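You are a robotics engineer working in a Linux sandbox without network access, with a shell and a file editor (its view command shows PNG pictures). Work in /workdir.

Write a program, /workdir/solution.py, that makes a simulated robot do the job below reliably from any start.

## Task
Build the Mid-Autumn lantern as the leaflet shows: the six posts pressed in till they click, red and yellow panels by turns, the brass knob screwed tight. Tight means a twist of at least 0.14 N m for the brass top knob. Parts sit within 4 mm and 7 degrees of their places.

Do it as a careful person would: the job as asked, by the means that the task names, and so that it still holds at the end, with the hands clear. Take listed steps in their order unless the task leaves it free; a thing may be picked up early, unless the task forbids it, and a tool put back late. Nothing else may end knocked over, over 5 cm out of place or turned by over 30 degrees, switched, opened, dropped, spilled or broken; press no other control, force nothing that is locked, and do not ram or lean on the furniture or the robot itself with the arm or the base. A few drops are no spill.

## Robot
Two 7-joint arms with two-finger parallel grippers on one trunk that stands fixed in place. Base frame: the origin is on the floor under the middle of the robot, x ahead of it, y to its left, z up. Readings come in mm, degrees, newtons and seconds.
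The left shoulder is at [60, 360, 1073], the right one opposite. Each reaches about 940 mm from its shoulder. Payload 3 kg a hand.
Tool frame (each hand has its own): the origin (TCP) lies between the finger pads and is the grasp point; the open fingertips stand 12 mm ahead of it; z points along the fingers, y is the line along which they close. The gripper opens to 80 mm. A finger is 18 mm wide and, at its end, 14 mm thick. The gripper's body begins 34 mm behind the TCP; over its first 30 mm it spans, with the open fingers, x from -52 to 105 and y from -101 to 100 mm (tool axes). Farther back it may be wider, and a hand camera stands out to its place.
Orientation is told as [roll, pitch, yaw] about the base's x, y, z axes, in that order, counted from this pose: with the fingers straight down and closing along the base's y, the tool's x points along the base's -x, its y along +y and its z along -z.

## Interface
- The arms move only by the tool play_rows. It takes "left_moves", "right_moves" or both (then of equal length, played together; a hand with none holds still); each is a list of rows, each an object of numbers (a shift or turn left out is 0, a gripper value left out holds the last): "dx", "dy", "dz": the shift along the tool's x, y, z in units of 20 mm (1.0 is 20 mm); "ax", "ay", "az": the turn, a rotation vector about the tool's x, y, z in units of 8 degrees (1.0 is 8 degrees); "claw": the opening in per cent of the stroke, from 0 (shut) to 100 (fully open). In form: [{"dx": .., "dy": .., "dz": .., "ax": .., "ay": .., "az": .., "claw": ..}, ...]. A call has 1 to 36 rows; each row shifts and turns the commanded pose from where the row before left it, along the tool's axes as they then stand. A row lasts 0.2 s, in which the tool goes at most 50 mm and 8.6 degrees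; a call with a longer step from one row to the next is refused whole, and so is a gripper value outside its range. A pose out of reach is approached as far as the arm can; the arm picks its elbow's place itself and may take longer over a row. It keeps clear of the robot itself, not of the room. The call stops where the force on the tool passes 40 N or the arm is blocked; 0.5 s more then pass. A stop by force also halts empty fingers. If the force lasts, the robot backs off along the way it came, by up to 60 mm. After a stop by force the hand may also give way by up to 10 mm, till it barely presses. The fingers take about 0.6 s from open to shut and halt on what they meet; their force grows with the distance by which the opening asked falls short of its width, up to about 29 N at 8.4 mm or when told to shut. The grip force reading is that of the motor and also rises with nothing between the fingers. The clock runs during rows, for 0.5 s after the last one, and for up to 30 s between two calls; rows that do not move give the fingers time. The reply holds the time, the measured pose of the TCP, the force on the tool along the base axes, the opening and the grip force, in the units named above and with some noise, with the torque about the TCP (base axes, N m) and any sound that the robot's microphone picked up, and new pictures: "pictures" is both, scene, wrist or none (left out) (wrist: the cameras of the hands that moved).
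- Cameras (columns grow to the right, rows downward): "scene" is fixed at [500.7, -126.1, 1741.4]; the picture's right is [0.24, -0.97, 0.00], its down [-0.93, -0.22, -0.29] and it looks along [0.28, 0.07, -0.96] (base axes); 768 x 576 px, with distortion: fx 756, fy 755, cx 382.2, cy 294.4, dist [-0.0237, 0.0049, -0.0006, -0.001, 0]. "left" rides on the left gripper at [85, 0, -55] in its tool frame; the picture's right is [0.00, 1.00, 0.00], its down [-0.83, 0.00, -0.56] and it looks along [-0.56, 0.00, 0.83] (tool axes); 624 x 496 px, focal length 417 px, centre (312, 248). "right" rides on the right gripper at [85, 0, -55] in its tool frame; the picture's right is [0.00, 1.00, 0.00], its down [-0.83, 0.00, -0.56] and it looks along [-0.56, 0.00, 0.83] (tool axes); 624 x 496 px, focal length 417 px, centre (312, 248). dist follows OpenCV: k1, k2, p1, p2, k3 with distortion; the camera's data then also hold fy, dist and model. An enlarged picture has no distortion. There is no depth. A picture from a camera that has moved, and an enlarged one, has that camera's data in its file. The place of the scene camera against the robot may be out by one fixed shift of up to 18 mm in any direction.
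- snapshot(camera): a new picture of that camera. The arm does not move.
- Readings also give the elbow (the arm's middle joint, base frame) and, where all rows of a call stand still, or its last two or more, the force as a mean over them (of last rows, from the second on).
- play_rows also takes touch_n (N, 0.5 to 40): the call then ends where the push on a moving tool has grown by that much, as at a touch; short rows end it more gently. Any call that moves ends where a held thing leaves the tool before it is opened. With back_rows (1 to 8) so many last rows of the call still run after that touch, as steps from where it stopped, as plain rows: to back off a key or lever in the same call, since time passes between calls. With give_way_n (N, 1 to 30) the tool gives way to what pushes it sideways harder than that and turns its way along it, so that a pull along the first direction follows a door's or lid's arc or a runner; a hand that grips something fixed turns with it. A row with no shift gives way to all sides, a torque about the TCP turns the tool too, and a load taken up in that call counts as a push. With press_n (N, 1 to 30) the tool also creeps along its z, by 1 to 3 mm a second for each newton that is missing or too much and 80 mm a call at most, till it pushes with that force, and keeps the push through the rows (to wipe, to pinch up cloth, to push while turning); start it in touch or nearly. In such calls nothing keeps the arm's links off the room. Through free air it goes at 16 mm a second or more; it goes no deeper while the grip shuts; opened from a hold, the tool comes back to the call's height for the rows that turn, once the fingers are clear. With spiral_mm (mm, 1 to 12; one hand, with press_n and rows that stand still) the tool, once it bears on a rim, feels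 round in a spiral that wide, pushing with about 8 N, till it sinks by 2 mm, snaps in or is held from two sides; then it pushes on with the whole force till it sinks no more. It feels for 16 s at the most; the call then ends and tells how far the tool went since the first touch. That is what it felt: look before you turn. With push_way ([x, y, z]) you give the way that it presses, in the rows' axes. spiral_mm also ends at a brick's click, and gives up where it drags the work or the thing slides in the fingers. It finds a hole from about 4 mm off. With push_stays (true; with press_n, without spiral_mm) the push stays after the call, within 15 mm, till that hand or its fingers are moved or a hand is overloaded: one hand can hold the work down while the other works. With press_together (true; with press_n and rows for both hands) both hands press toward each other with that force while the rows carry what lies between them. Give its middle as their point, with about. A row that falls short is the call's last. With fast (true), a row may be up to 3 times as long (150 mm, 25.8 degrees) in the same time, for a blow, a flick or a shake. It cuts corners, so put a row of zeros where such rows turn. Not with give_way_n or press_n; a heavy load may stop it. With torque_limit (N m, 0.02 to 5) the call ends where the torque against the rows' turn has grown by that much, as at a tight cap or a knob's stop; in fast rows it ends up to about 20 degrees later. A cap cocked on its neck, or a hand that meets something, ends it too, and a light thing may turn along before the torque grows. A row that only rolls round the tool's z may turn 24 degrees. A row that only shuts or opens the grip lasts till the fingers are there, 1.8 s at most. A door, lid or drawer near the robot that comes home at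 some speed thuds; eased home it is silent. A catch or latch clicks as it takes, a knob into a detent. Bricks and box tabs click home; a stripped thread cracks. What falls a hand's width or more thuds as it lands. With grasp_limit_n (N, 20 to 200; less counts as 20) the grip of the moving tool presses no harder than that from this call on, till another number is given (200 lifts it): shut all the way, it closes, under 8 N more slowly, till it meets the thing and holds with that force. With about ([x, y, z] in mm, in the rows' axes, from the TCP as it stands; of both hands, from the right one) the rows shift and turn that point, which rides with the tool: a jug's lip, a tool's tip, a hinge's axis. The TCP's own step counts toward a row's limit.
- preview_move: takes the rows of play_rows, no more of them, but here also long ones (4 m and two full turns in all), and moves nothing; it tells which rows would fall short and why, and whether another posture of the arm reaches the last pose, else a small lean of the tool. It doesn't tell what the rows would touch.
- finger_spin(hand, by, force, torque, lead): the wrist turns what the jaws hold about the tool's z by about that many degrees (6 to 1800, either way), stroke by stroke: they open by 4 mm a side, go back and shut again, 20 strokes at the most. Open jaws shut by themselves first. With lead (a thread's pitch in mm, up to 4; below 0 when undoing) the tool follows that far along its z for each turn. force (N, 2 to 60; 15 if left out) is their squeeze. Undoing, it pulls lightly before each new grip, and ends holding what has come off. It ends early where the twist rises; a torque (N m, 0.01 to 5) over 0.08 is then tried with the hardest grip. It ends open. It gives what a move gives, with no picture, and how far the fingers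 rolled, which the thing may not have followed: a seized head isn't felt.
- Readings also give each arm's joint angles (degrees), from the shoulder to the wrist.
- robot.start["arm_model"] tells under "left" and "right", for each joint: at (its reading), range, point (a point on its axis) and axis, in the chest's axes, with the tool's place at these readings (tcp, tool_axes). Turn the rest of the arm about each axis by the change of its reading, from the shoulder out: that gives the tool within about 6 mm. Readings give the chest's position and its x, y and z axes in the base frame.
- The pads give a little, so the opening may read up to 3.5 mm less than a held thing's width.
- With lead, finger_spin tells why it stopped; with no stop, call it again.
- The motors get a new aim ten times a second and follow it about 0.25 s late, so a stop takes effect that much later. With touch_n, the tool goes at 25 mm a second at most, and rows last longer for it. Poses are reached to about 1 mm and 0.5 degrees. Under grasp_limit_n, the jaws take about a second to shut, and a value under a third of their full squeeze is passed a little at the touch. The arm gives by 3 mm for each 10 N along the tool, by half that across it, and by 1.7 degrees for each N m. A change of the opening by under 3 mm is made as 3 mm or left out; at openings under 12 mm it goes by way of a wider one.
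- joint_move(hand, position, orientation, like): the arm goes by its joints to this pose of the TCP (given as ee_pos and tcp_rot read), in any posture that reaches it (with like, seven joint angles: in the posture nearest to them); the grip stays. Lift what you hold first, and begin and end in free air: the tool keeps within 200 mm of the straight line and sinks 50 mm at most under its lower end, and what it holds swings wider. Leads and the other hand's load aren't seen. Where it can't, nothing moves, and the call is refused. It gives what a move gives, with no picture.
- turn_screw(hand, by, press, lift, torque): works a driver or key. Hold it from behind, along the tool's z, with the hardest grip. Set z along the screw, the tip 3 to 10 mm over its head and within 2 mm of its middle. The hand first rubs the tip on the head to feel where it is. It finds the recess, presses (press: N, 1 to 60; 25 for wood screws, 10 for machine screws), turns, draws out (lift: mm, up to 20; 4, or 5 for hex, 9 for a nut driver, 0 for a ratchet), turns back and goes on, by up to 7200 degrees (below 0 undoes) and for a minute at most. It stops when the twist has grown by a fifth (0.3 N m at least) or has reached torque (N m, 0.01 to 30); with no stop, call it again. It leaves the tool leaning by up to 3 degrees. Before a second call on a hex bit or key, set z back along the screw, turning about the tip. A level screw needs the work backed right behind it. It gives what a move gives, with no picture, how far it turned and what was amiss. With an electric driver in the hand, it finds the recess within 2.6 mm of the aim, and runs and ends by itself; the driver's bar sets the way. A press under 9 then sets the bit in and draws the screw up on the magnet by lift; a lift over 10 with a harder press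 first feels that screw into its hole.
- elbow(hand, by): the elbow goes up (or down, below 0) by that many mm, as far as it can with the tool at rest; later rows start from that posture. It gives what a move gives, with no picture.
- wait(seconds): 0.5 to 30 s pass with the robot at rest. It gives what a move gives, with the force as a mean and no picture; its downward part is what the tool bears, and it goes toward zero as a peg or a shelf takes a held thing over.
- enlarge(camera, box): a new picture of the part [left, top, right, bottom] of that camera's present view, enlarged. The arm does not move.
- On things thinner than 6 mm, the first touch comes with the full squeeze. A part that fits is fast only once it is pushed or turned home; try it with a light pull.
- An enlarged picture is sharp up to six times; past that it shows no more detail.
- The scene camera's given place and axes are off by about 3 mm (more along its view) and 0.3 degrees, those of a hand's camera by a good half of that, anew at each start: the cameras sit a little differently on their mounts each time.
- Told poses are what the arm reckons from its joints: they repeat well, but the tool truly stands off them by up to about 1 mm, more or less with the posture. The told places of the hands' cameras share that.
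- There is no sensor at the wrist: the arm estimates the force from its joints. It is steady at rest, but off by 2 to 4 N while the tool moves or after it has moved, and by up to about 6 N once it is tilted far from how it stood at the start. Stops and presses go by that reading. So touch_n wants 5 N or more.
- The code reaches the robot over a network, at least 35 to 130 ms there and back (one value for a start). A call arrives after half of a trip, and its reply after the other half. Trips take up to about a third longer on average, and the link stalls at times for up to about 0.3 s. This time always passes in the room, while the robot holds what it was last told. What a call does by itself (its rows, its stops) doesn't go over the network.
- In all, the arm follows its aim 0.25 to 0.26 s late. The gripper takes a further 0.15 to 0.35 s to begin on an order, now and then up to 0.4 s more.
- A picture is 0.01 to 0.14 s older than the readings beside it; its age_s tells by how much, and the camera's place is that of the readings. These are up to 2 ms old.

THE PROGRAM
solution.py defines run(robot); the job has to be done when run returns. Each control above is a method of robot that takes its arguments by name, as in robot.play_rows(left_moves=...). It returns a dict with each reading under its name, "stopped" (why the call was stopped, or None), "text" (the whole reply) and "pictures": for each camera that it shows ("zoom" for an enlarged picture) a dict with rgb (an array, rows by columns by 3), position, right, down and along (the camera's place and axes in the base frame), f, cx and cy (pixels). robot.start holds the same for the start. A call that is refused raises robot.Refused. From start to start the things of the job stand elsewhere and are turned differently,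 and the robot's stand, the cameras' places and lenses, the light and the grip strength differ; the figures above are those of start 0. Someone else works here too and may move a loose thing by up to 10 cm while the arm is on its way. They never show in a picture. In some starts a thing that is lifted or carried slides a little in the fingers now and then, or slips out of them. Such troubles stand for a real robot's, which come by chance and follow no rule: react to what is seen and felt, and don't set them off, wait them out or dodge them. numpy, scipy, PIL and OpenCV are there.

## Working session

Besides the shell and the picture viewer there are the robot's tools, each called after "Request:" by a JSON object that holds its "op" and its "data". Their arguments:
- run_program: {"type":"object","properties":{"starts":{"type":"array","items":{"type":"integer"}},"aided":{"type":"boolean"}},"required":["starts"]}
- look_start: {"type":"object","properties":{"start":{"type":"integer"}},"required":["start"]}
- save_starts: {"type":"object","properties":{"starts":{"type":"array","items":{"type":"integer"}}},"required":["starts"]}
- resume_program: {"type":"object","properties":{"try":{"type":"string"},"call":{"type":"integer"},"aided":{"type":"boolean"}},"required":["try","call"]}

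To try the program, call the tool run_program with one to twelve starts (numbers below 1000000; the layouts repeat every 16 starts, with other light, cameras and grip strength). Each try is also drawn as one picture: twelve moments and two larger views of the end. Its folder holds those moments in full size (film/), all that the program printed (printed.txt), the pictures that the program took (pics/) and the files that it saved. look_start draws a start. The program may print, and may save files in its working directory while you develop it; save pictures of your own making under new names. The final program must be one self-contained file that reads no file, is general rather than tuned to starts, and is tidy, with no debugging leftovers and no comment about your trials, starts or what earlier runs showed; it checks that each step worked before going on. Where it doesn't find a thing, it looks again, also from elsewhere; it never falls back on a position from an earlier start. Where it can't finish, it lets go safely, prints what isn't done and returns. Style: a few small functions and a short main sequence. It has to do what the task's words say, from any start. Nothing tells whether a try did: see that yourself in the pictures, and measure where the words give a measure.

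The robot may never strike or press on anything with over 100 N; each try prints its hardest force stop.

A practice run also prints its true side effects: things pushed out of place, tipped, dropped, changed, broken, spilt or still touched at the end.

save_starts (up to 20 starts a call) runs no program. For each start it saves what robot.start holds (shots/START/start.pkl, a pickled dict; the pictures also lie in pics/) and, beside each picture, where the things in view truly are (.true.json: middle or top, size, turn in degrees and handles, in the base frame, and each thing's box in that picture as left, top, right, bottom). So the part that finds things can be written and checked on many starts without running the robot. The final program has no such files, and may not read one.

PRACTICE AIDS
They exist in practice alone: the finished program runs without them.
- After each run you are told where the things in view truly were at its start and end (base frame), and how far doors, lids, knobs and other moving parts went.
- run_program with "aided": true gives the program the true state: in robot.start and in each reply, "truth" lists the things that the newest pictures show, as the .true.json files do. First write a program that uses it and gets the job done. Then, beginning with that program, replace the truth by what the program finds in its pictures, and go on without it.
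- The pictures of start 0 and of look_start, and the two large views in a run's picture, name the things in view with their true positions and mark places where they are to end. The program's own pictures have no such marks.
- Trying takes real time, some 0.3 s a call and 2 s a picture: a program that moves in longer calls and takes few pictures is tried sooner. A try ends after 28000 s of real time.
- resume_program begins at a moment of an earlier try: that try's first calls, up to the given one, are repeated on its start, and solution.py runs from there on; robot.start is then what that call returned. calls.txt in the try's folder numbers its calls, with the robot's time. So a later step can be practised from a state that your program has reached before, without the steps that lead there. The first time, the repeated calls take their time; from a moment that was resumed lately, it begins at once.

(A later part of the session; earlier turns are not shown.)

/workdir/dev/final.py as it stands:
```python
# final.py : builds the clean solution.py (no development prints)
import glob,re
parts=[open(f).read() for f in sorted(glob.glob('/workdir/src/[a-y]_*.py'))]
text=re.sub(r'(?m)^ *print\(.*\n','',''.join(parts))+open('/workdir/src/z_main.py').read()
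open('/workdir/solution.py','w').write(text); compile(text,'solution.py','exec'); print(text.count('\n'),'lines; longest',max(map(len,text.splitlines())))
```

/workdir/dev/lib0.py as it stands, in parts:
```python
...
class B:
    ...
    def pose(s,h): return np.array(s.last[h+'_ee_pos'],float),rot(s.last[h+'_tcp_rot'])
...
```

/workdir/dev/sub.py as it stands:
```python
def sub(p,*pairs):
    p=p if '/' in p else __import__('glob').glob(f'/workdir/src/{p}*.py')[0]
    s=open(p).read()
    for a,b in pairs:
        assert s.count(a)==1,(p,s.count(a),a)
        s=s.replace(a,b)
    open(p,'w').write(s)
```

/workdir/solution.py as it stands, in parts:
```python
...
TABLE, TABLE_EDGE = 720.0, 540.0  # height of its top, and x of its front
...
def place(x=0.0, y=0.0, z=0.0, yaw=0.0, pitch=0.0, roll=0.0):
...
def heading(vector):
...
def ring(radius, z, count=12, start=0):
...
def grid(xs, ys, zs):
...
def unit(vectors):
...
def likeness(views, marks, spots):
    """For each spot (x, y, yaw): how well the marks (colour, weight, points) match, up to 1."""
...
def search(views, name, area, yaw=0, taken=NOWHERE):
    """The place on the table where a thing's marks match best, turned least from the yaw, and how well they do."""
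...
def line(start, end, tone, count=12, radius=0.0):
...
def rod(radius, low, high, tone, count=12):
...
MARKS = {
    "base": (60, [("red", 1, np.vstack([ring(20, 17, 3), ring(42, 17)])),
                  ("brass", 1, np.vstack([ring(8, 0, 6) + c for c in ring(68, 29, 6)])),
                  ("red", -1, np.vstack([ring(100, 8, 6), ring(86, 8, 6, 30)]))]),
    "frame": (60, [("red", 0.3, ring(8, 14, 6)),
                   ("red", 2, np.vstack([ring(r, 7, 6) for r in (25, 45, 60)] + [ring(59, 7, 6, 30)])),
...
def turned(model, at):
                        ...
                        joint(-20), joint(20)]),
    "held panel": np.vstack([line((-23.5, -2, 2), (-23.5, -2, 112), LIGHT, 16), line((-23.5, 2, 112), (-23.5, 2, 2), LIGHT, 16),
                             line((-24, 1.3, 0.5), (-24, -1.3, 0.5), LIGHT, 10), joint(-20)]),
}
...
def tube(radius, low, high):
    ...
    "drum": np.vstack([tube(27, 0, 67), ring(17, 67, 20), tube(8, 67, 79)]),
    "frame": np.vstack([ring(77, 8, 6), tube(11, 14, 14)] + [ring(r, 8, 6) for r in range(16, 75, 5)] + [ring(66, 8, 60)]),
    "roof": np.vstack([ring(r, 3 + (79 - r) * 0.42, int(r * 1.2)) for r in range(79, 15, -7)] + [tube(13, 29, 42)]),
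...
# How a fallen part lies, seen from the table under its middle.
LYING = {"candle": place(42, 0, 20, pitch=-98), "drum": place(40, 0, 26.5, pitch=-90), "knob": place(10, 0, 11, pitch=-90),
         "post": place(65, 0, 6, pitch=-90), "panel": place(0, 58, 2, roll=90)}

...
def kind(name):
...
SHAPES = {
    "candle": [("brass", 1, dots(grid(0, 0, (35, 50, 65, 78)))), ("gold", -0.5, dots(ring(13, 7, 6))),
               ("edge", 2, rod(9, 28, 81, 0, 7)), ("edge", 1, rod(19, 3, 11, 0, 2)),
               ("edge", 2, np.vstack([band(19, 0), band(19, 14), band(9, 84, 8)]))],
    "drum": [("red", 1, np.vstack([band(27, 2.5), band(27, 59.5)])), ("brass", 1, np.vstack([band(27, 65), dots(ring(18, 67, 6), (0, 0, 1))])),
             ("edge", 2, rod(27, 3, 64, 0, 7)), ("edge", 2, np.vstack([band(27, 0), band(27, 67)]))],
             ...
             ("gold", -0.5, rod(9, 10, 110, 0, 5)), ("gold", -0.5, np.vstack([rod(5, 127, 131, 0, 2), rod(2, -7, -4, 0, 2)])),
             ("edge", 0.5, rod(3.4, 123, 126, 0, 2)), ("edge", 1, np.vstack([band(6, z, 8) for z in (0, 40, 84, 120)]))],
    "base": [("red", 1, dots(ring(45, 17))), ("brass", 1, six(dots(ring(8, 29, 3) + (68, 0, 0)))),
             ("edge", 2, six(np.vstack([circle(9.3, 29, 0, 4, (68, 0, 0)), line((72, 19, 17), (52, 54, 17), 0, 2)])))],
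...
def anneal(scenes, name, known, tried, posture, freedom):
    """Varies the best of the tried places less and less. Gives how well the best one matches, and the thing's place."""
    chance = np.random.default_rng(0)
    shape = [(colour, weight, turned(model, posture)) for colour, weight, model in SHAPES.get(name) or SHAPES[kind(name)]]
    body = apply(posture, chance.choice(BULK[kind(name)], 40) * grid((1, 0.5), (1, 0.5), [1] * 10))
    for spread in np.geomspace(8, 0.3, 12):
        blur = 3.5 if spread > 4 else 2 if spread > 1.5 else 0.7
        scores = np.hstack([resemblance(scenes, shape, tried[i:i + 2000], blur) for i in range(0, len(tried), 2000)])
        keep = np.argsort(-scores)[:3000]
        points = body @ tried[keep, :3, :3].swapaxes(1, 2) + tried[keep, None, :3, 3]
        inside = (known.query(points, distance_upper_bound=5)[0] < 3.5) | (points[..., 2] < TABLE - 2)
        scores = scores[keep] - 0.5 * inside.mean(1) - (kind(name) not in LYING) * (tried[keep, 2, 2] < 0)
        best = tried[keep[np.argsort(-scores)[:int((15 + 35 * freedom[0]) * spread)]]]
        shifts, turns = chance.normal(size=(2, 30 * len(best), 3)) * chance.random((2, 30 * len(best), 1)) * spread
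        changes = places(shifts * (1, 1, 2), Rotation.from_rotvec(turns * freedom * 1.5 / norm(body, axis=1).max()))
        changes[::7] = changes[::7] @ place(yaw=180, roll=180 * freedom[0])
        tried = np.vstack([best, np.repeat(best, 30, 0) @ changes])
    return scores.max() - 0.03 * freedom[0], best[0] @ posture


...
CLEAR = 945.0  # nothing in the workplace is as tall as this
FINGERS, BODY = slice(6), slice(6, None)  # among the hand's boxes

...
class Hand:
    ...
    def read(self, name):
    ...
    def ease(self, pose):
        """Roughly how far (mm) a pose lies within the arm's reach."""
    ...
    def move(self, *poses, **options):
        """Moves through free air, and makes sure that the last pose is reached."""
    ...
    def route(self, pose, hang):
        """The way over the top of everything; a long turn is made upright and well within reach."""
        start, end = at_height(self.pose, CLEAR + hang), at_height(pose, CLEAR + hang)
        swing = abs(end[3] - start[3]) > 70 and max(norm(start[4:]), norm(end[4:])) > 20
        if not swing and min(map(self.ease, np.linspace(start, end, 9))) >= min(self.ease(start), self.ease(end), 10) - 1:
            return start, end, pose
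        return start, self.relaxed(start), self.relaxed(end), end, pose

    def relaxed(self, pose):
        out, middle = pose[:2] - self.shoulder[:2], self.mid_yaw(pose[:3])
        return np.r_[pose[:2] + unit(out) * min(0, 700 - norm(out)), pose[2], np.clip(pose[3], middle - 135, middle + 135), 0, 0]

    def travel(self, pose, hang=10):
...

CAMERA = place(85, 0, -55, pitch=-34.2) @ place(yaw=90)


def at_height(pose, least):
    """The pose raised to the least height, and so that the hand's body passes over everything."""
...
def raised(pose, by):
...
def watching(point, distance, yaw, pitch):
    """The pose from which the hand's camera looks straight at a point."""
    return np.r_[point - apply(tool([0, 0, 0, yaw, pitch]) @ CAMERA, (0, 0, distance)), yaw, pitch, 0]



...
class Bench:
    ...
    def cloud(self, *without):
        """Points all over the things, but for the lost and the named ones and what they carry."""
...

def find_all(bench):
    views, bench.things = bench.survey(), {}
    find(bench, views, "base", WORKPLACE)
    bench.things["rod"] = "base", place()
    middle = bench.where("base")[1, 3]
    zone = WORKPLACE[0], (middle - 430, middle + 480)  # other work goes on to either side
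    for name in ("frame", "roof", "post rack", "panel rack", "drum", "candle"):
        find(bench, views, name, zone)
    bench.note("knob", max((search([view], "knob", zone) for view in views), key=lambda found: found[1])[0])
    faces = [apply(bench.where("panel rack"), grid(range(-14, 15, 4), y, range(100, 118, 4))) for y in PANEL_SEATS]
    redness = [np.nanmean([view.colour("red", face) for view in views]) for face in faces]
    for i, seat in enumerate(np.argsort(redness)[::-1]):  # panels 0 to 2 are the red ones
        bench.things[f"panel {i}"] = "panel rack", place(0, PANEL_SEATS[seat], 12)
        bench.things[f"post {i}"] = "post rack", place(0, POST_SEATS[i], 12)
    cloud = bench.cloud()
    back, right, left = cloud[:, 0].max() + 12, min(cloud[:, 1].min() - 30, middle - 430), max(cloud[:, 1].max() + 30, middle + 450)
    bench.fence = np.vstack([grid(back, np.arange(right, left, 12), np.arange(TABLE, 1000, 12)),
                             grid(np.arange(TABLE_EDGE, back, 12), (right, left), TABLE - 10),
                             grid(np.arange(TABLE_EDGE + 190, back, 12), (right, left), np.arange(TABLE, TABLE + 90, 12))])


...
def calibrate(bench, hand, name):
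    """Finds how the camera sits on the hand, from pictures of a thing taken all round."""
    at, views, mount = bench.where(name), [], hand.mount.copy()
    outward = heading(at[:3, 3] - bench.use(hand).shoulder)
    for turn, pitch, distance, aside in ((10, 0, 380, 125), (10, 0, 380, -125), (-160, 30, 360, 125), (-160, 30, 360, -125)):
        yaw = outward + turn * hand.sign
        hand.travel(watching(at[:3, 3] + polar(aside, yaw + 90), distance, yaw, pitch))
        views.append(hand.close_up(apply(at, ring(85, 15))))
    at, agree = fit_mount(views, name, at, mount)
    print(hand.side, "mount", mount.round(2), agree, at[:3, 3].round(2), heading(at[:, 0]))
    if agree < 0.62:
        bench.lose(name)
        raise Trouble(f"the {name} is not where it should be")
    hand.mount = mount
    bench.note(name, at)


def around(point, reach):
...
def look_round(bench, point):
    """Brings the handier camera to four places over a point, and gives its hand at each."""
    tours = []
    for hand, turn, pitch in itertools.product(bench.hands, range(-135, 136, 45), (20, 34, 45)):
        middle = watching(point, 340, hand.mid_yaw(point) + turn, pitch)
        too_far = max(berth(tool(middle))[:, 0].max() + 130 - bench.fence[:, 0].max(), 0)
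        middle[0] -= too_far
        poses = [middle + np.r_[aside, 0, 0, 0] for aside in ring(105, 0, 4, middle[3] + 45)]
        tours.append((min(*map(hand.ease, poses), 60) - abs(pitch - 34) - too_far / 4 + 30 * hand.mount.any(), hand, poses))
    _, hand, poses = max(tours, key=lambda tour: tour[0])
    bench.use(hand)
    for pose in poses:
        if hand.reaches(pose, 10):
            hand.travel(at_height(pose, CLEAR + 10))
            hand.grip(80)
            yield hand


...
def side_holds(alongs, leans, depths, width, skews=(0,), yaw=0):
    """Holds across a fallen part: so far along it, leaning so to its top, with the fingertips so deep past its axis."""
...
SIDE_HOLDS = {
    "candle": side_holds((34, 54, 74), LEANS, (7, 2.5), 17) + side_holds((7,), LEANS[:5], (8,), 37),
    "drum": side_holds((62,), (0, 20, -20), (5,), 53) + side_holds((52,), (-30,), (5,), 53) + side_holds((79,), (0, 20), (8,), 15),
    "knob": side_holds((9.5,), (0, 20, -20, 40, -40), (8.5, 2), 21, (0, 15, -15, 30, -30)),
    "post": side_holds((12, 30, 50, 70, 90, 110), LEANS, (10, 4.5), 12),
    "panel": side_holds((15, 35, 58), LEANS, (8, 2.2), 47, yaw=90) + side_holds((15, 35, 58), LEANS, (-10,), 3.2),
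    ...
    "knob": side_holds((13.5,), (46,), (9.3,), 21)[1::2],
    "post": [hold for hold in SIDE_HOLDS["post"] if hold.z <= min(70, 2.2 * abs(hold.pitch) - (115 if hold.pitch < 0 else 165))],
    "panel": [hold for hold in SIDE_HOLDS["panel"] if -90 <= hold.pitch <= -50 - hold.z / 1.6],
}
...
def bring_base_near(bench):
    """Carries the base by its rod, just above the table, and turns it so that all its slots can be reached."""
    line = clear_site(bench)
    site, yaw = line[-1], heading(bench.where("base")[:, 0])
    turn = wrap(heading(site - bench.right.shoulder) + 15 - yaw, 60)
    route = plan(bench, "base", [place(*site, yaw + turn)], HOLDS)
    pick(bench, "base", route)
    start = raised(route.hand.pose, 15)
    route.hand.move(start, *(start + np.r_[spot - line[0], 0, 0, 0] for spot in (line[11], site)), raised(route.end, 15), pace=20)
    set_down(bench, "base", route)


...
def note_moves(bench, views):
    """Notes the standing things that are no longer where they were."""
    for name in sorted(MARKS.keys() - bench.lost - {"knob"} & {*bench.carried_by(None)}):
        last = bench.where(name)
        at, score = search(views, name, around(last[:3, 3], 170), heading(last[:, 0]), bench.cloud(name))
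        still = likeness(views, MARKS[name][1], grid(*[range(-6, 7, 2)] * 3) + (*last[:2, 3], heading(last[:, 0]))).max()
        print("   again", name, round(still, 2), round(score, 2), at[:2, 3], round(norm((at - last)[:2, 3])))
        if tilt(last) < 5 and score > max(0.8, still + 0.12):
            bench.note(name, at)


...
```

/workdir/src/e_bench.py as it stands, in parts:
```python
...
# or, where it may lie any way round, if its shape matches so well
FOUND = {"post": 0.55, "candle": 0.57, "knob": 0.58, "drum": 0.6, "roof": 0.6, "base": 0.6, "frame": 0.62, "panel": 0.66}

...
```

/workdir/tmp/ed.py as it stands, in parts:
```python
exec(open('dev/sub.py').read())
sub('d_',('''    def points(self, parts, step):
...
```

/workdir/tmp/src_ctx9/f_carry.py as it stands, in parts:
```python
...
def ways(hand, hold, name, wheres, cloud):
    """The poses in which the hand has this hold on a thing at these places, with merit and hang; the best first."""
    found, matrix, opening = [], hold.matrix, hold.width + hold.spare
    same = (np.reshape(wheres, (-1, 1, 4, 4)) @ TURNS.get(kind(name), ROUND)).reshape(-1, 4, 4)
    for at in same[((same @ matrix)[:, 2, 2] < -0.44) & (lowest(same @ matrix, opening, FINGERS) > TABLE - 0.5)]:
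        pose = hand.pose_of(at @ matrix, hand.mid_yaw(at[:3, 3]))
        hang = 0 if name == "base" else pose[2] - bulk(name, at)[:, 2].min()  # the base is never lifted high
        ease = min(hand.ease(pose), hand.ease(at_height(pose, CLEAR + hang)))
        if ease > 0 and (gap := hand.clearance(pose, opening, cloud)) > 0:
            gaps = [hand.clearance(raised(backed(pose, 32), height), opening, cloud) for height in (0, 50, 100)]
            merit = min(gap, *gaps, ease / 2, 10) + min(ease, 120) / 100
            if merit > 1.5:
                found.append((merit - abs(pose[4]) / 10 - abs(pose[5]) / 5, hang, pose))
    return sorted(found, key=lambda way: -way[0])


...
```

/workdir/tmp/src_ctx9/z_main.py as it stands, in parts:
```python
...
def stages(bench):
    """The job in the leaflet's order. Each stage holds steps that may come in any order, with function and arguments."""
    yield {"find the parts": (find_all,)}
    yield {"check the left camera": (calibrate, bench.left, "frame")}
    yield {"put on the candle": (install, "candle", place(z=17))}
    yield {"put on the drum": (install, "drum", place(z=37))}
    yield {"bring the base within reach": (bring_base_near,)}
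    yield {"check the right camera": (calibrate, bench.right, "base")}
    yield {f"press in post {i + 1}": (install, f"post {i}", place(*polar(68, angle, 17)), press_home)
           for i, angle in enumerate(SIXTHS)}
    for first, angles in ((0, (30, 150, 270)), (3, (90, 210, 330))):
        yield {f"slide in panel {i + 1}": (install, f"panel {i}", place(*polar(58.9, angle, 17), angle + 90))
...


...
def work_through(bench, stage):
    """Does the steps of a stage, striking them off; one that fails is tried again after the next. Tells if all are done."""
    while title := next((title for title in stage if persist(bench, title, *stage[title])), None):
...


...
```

```bash
cd /workdir && python - <<'E'
exec(open('dev/sub.py').read())
sub('c_parts',
('''LIGHT, 16), line((-23.5, 2, 112)''','''LIGHT, 16),
                             line((-23.5, 2, 112)'''),
('''np.vstack([ring(77, 8, 6), tube(11, 14, 14)] + [ring(r, 8, 6) for r in range(16, 75, 5)] + [ring(66, 8, 60)])''',
 '''np.vstack([ring(77, 8, 6), ring(66, 8, 60), tube(11, 14, 14)] + [ring(r, 8, 6) for r in range(16, 75, 5)])'''),
('''LYING = {"candle": place(42, 0, 20, pitch=-98), "drum": place(40, 0, 26.5, pitch=-90), "knob": place(10, 0, 11, pitch=-90),
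         "post": place(65, 0, 6, pitch=-90), "panel": place(0, 58, 2, roll=90)}''',
'''LYING = {"candle": place(42, 0, 20, pitch=-98), "drum": place(40, 0, 26.5, pitch=-90),
         "knob": place(10, 0, 11, pitch=-90), "post": place(65, 0, 6, pitch=-90), "panel": place(0, 58, 2, roll=90)}'''))
sub('c_shapes',
('''("edge", 0.5, rod(3.4, 123, 126, 0, 2)), ("edge", 1,''','''("edge", 0.5, rod(3.4, 123, 126, 0, 2)),
             ("edge", 1,'''),
('''    shape = [(colour, weight, turned(model, posture)) for colour, weight, model in SHAPES.get(name) or SHAPES[kind(name)]]
''','''    shape = [(*mark, turned(model, posture)) for *mark, model in SHAPES.get(name) or SHAPES[kind(name)]]
'''))
sub('d_',
('''        if not swing and min(map(self.ease, np.linspace(start, end, 9))) >= min(self.ease(start), self.ease(end), 10) - 1:
''','''        eases = [self.ease(between) for between in np.linspace(start, end, 9)]
        if not swing and min(eases) >= min(eases[0], eases[-1], 10) - 1:
'''),
('''        return np.r_[pose[:2] + unit(out) * min(0, 700 - norm(out)), pose[2], np.clip(pose[3], middle - 135, middle + 135), 0, 0]
''','''        nearer = pose[:2] + unit(out) * min(0, 700 - norm(out))
        return np.r_[nearer, pose[2], np.clip(pose[3], middle - 135, middle + 135), 0, 0]
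'''),
('''CAMERA = place(85, 0, -55, pitch=-34.2) @ place(yaw=90)


''',''),
('''FINGERS, BODY =''','''CAMERA = place(85, 0, -55, pitch=-34.2) @ place(yaw=90)  # in the tool frame
FINGERS, BODY ='''),
('''yaw, pitch, 0]

''','''yaw, pitch, 0]
'''))
sub('e_',
('''FOUND = {"post": 0.55, "candle": 0.57, "knob": 0.58, "drum": 0.6, "roof": 0.6, "base": 0.6, "frame": 0.62, "panel": 0.66}''',
'''FOUND = dict(post=0.55, candle=0.57, knob=0.58, drum=0.6, roof=0.6, base=0.6, frame=0.62, panel=0.66)'''),
('''    cloud = bench.cloud()
    back, right, left = cloud[:, 0].max() + 12, min(cloud[:, 1].min() - 30, middle - 430), max(cloud[:, 1].max() + 30, middle + 450)
    bench.fence = np.vstack([grid(back, np.arange(right, left, 12), np.arange(TABLE, 1000, 12)),
                             grid(np.arange(TABLE_EDGE, back, 12), (right, left), TABLE - 10),
                             grid(np.arange(TABLE_EDGE + 190, back, 12), (right, left), np.arange(TABLE, TABLE + 90, 12))])
''','''    bench.fence = fence(bench.cloud(), middle)
'''),
('''def find_all(bench):''','''def fence(cloud, middle):
    """Points that keep the hands off the leaflet behind the parts, and off what stands to either side of them."""
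    back = cloud[:, 0].max() + 12
    sides = min(cloud[:, 1].min() - 30, middle - 430), max(cloud[:, 1].max() + 30, middle + 450)
    return np.vstack([grid(back, np.arange(*sides, 12), np.arange(TABLE, 1000, 12)),
                      grid(np.arange(TABLE_EDGE, back, 12), sides, TABLE - 10),
                      grid(np.arange(TABLE_EDGE + 190, back, 12), sides, np.arange(TABLE, TABLE + 90, 12))])


def find_all(bench):'''),
('''    for turn, pitch, distance, aside in ((10, 0, 380, 125), (10, 0, 380, -125), (-160, 30, 360, 125), (-160, 30, 360, -125)):''',
'''    for (turn, pitch, distance), aside in itertools.product(((10, 0, 380), (-160, 30, 360)), (125, -125)):'''),
('''        tours.append((min(*map(hand.ease, poses), 60) - abs(pitch - 34) - too_far / 4 + 30 * hand.mount.any(), hand, poses))
''','''        merit = min(*map(hand.ease, poses), 60) - abs(pitch - 34) - too_far / 4 + 30 * hand.mount.any()
        tours.append((merit, hand, poses))
'''))
sub('f_carry',
('''53) + side_holds((79,), (0, 20), (8,), 15),''','''53)
    + side_holds((79,), (0, 20), (8,), 15),'''),
('''    "post": [hold for hold in SIDE_HOLDS["post"] if hold.z''','''    "post": [hold for hold in SIDE_HOLDS["post"]
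             if hold.z'''))
sub('f_room',
('''    route.hand.move(start, *(start + np.r_[spot - line[0], 0, 0, 0] for spot in (line[11], site)), raised(route.end, 15), pace=20)
''','''    way = [start + np.r_[spot - line[0], 0, 0, 0] for spot in line[[0, 11, -1]]]
    route.hand.move(*way, raised(route.end, 15), pace=20)
'''))
sub('h_',
('''        at, score = search(views, name, around(last[:3, 3], 170), heading(last[:, 0]), bench.cloud(name))
        still = likeness(views, MARKS[name][1], grid(*[range(-6, 7, 2)] * 3) + (*last[:2, 3], heading(last[:, 0]))).max()
''','''        spot = np.r_[last[:2, 3], heading(last[:, 0])]
        at, score = search(views, name, around(spot, 170), spot[2], bench.cloud(name))
        still = likeness(views, MARKS[name][1], spot + grid(*[range(-6, 7, 2)] * 3)).max()
'''))
sub('z_',
('''"""The job in the leaflet's order. Each stage holds steps that may come in any order, with function and arguments."""''',
'''"""The job in the leaflet's order. The steps of one stage, each a function with arguments, may come in any order."""'''),
('''"""Does the steps of a stage, striking them off; one that fails is tried again after the next. Tells if all are done."""''',
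'''"""Does a stage's steps and strikes them off; a failed one is tried again after the next. Tells if all are done."""'''))
E
python dev/final.py; python -m pyflakes solution.py 2>&1 | head; python -m pycodestyle --max-line-length=120 solution.py 2>&1 | head; cat dev/dryall.sh; (time bash dev/dryall.sh) 2>&1 | tail -22
```

```text
1547 lines; longest 120
python3.13: No module named pyflakes
python3.13: No module named pycodestyle
cd /workdir; export OMP_NUM_THREADS=1 OPENBLAS_NUM_THREADS=1
timeout 550 python dev/dry.py 0 1 2 3 4 5 6 7 > tmp/dry_a.txt 2>&1 &
timeout 550 python dev/dry.py 8 9 10 11 12 13 14 15 > tmp/dry_b.txt 2>&1; wait; cat tmp/dry_a.txt tmp/dry_b.txt | cut -c1-220
0 base [635.  30.] caL45|drL45|frL0 knL-70 baL-35|knL-44 knL0 calls 360 12 s
1 base [635. -50.] caL45|drL45|frL0 knL-110 baL-35|knR-44 knL0 calls 364 17 s
2 base [635. -40.] caL45|drL45|frL0 knL-44 baL35|knL0 calls 350 5 s
3 base [ 635. -100.] caL45|drL45|frL0 knL90 baL35|knR-44 knL0 calls 367 28 s
4 base [635.  -0.] caL45|drL45|frL0 knL-90 baL35|knL-44 knL0 calls 362 15 s
5 base [635. -10.] caL45|drL45|frL0 knL90 baL-20|knL-44 knL0 calls 360 22 s
6 base [ 635. -100.] caR45|drR45|frL0 knL-44 baR-20|knL0 calls 347 8 s
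7 base [ 635. -100.] caL45|drL55|frL0 knL-90 baR-20|knL-44 knL0 calls 357 25 s
8 base [635.   0.] caL45|drL45|frL0 knL-70 baL-35|knL-44 knL0 calls 361 13 s
9 base [635. -40.] caL45|drL45|frL0 knL-90 baL-35|knL-44 knL0 calls 359 19 s
10 base [635. -90.] caL45|drL45|frL0 knL110 baL-35|knR-44 knL0 calls 365 23 s
11 base [ 635. -100.] caL45|drL45|frL0 knL-90 baL35|knL-44 knL0 calls 360 32 s
12 base [635.   0.] caL45|drL45|frL0 knL110 baL-20|knL-44 knL0 calls 363 11 s
13 base [635.  10.] caL45|drL45|frL0 knL90 baL35|knL-44 knL0 calls 358 13 s
   14 screw the knob tight   clear -2.2 [613.  42. 838.  30.  46.   0.]
14 base [ 635. -100.] caL45|drL55|frL0 knL-110 baR20|knL-44 knL0 calls 361 19 s
   15 press in post 4   clear 1.9 [ 854. -263.  843.    3.  -12.   -0.]
15 base [635. -50.] caL45|drL45|knL-44 baL-20|knL0 calls 339 5 s

real	2m16.046s
user	4m27.897s
sys	0m0.235s
```

```bash
cd /workdir && python - <<'E'
exec(open('dev/sub.py').read())
sub('f_carry',('for height in (0, 50, 100)]','for height in range(0, 121, 24)]'))
E
(time bash dev/dryall.sh) 2>&1 | tail -22; python dev/build.py dev/hooks.py src/z_main.py dev/x10.py
```

```text
0 base [635.  30.] caL45|drL45|frL0 knL-70 baL-35|knL-44 knL0 calls 360 17 s
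1 base [635. -50.] caL45|drL45|frL0 knL-110 baL-35|knR-44 knL0 calls 364 24 s
2 base [635. -40.] caL45|drL45|frL0 knL-44 baL35|knL0 calls 350 7 s
3 base [ 635. -100.] caL45|drL45|frL0 knL90 baL35|knR-44 knL0 calls 367 47 s
4 base [635.  -0.] caL45|drL45|frL0 knL-90 baL35|knL-44 knL0 calls 362 24 s
5 base [635. -10.] caL45|drL45|frL0 knL90 baL-20|knL-44 knL0 calls 360 36 s
6 base [ 635. -100.] caR45|drR45|frL0 knL-44 baR-20|knL0 calls 347 12 s
7 base [ 635. -100.] caL45|drL55|frL0 knL-90 baR-20|knL-44 knL0 calls 357 38 s
8 base [635.   0.] caL45|drL45|frL0 knL-70 baL-35|knL-44 knL0 calls 361 19 s
9 base [635. -40.] caL45|drL45|frL0 knL-90 baL-35|knL-44 knL0 calls 359 28 s
10 base [635. -90.] caL45|drL45|frL0 knL110 baL-35|knR-44 knL0 calls 365 37 s
11 base [ 635. -100.] caL45|drL45|frL0 knL-90 baL35|knL-44 knL0 calls 360 52 s
12 base [635.   0.] caL45|drL45|frL0 knL110 baL-20|knL-44 knL0 calls 363 17 s
13 base [635.  10.] caL45|drL45|frL0 knL90 baL35|knL-44 knL0 calls 358 18 s
14 base [ 635. -100.] caL45|drL55|frL0 knL-110 baR20|knL70 knL-44 knL0 calls 372 48 s
   15 press in post 4   clear 1.9 [ 854. -263.  843.    3.  -12.   -0.]
15 base [635. -50.] caL45|drL45|knL-44 baL-20|knL0 calls 339 7 s

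real	3m47.290s
user	7m9.038s
sys	0m0.256s
1646 lines
```

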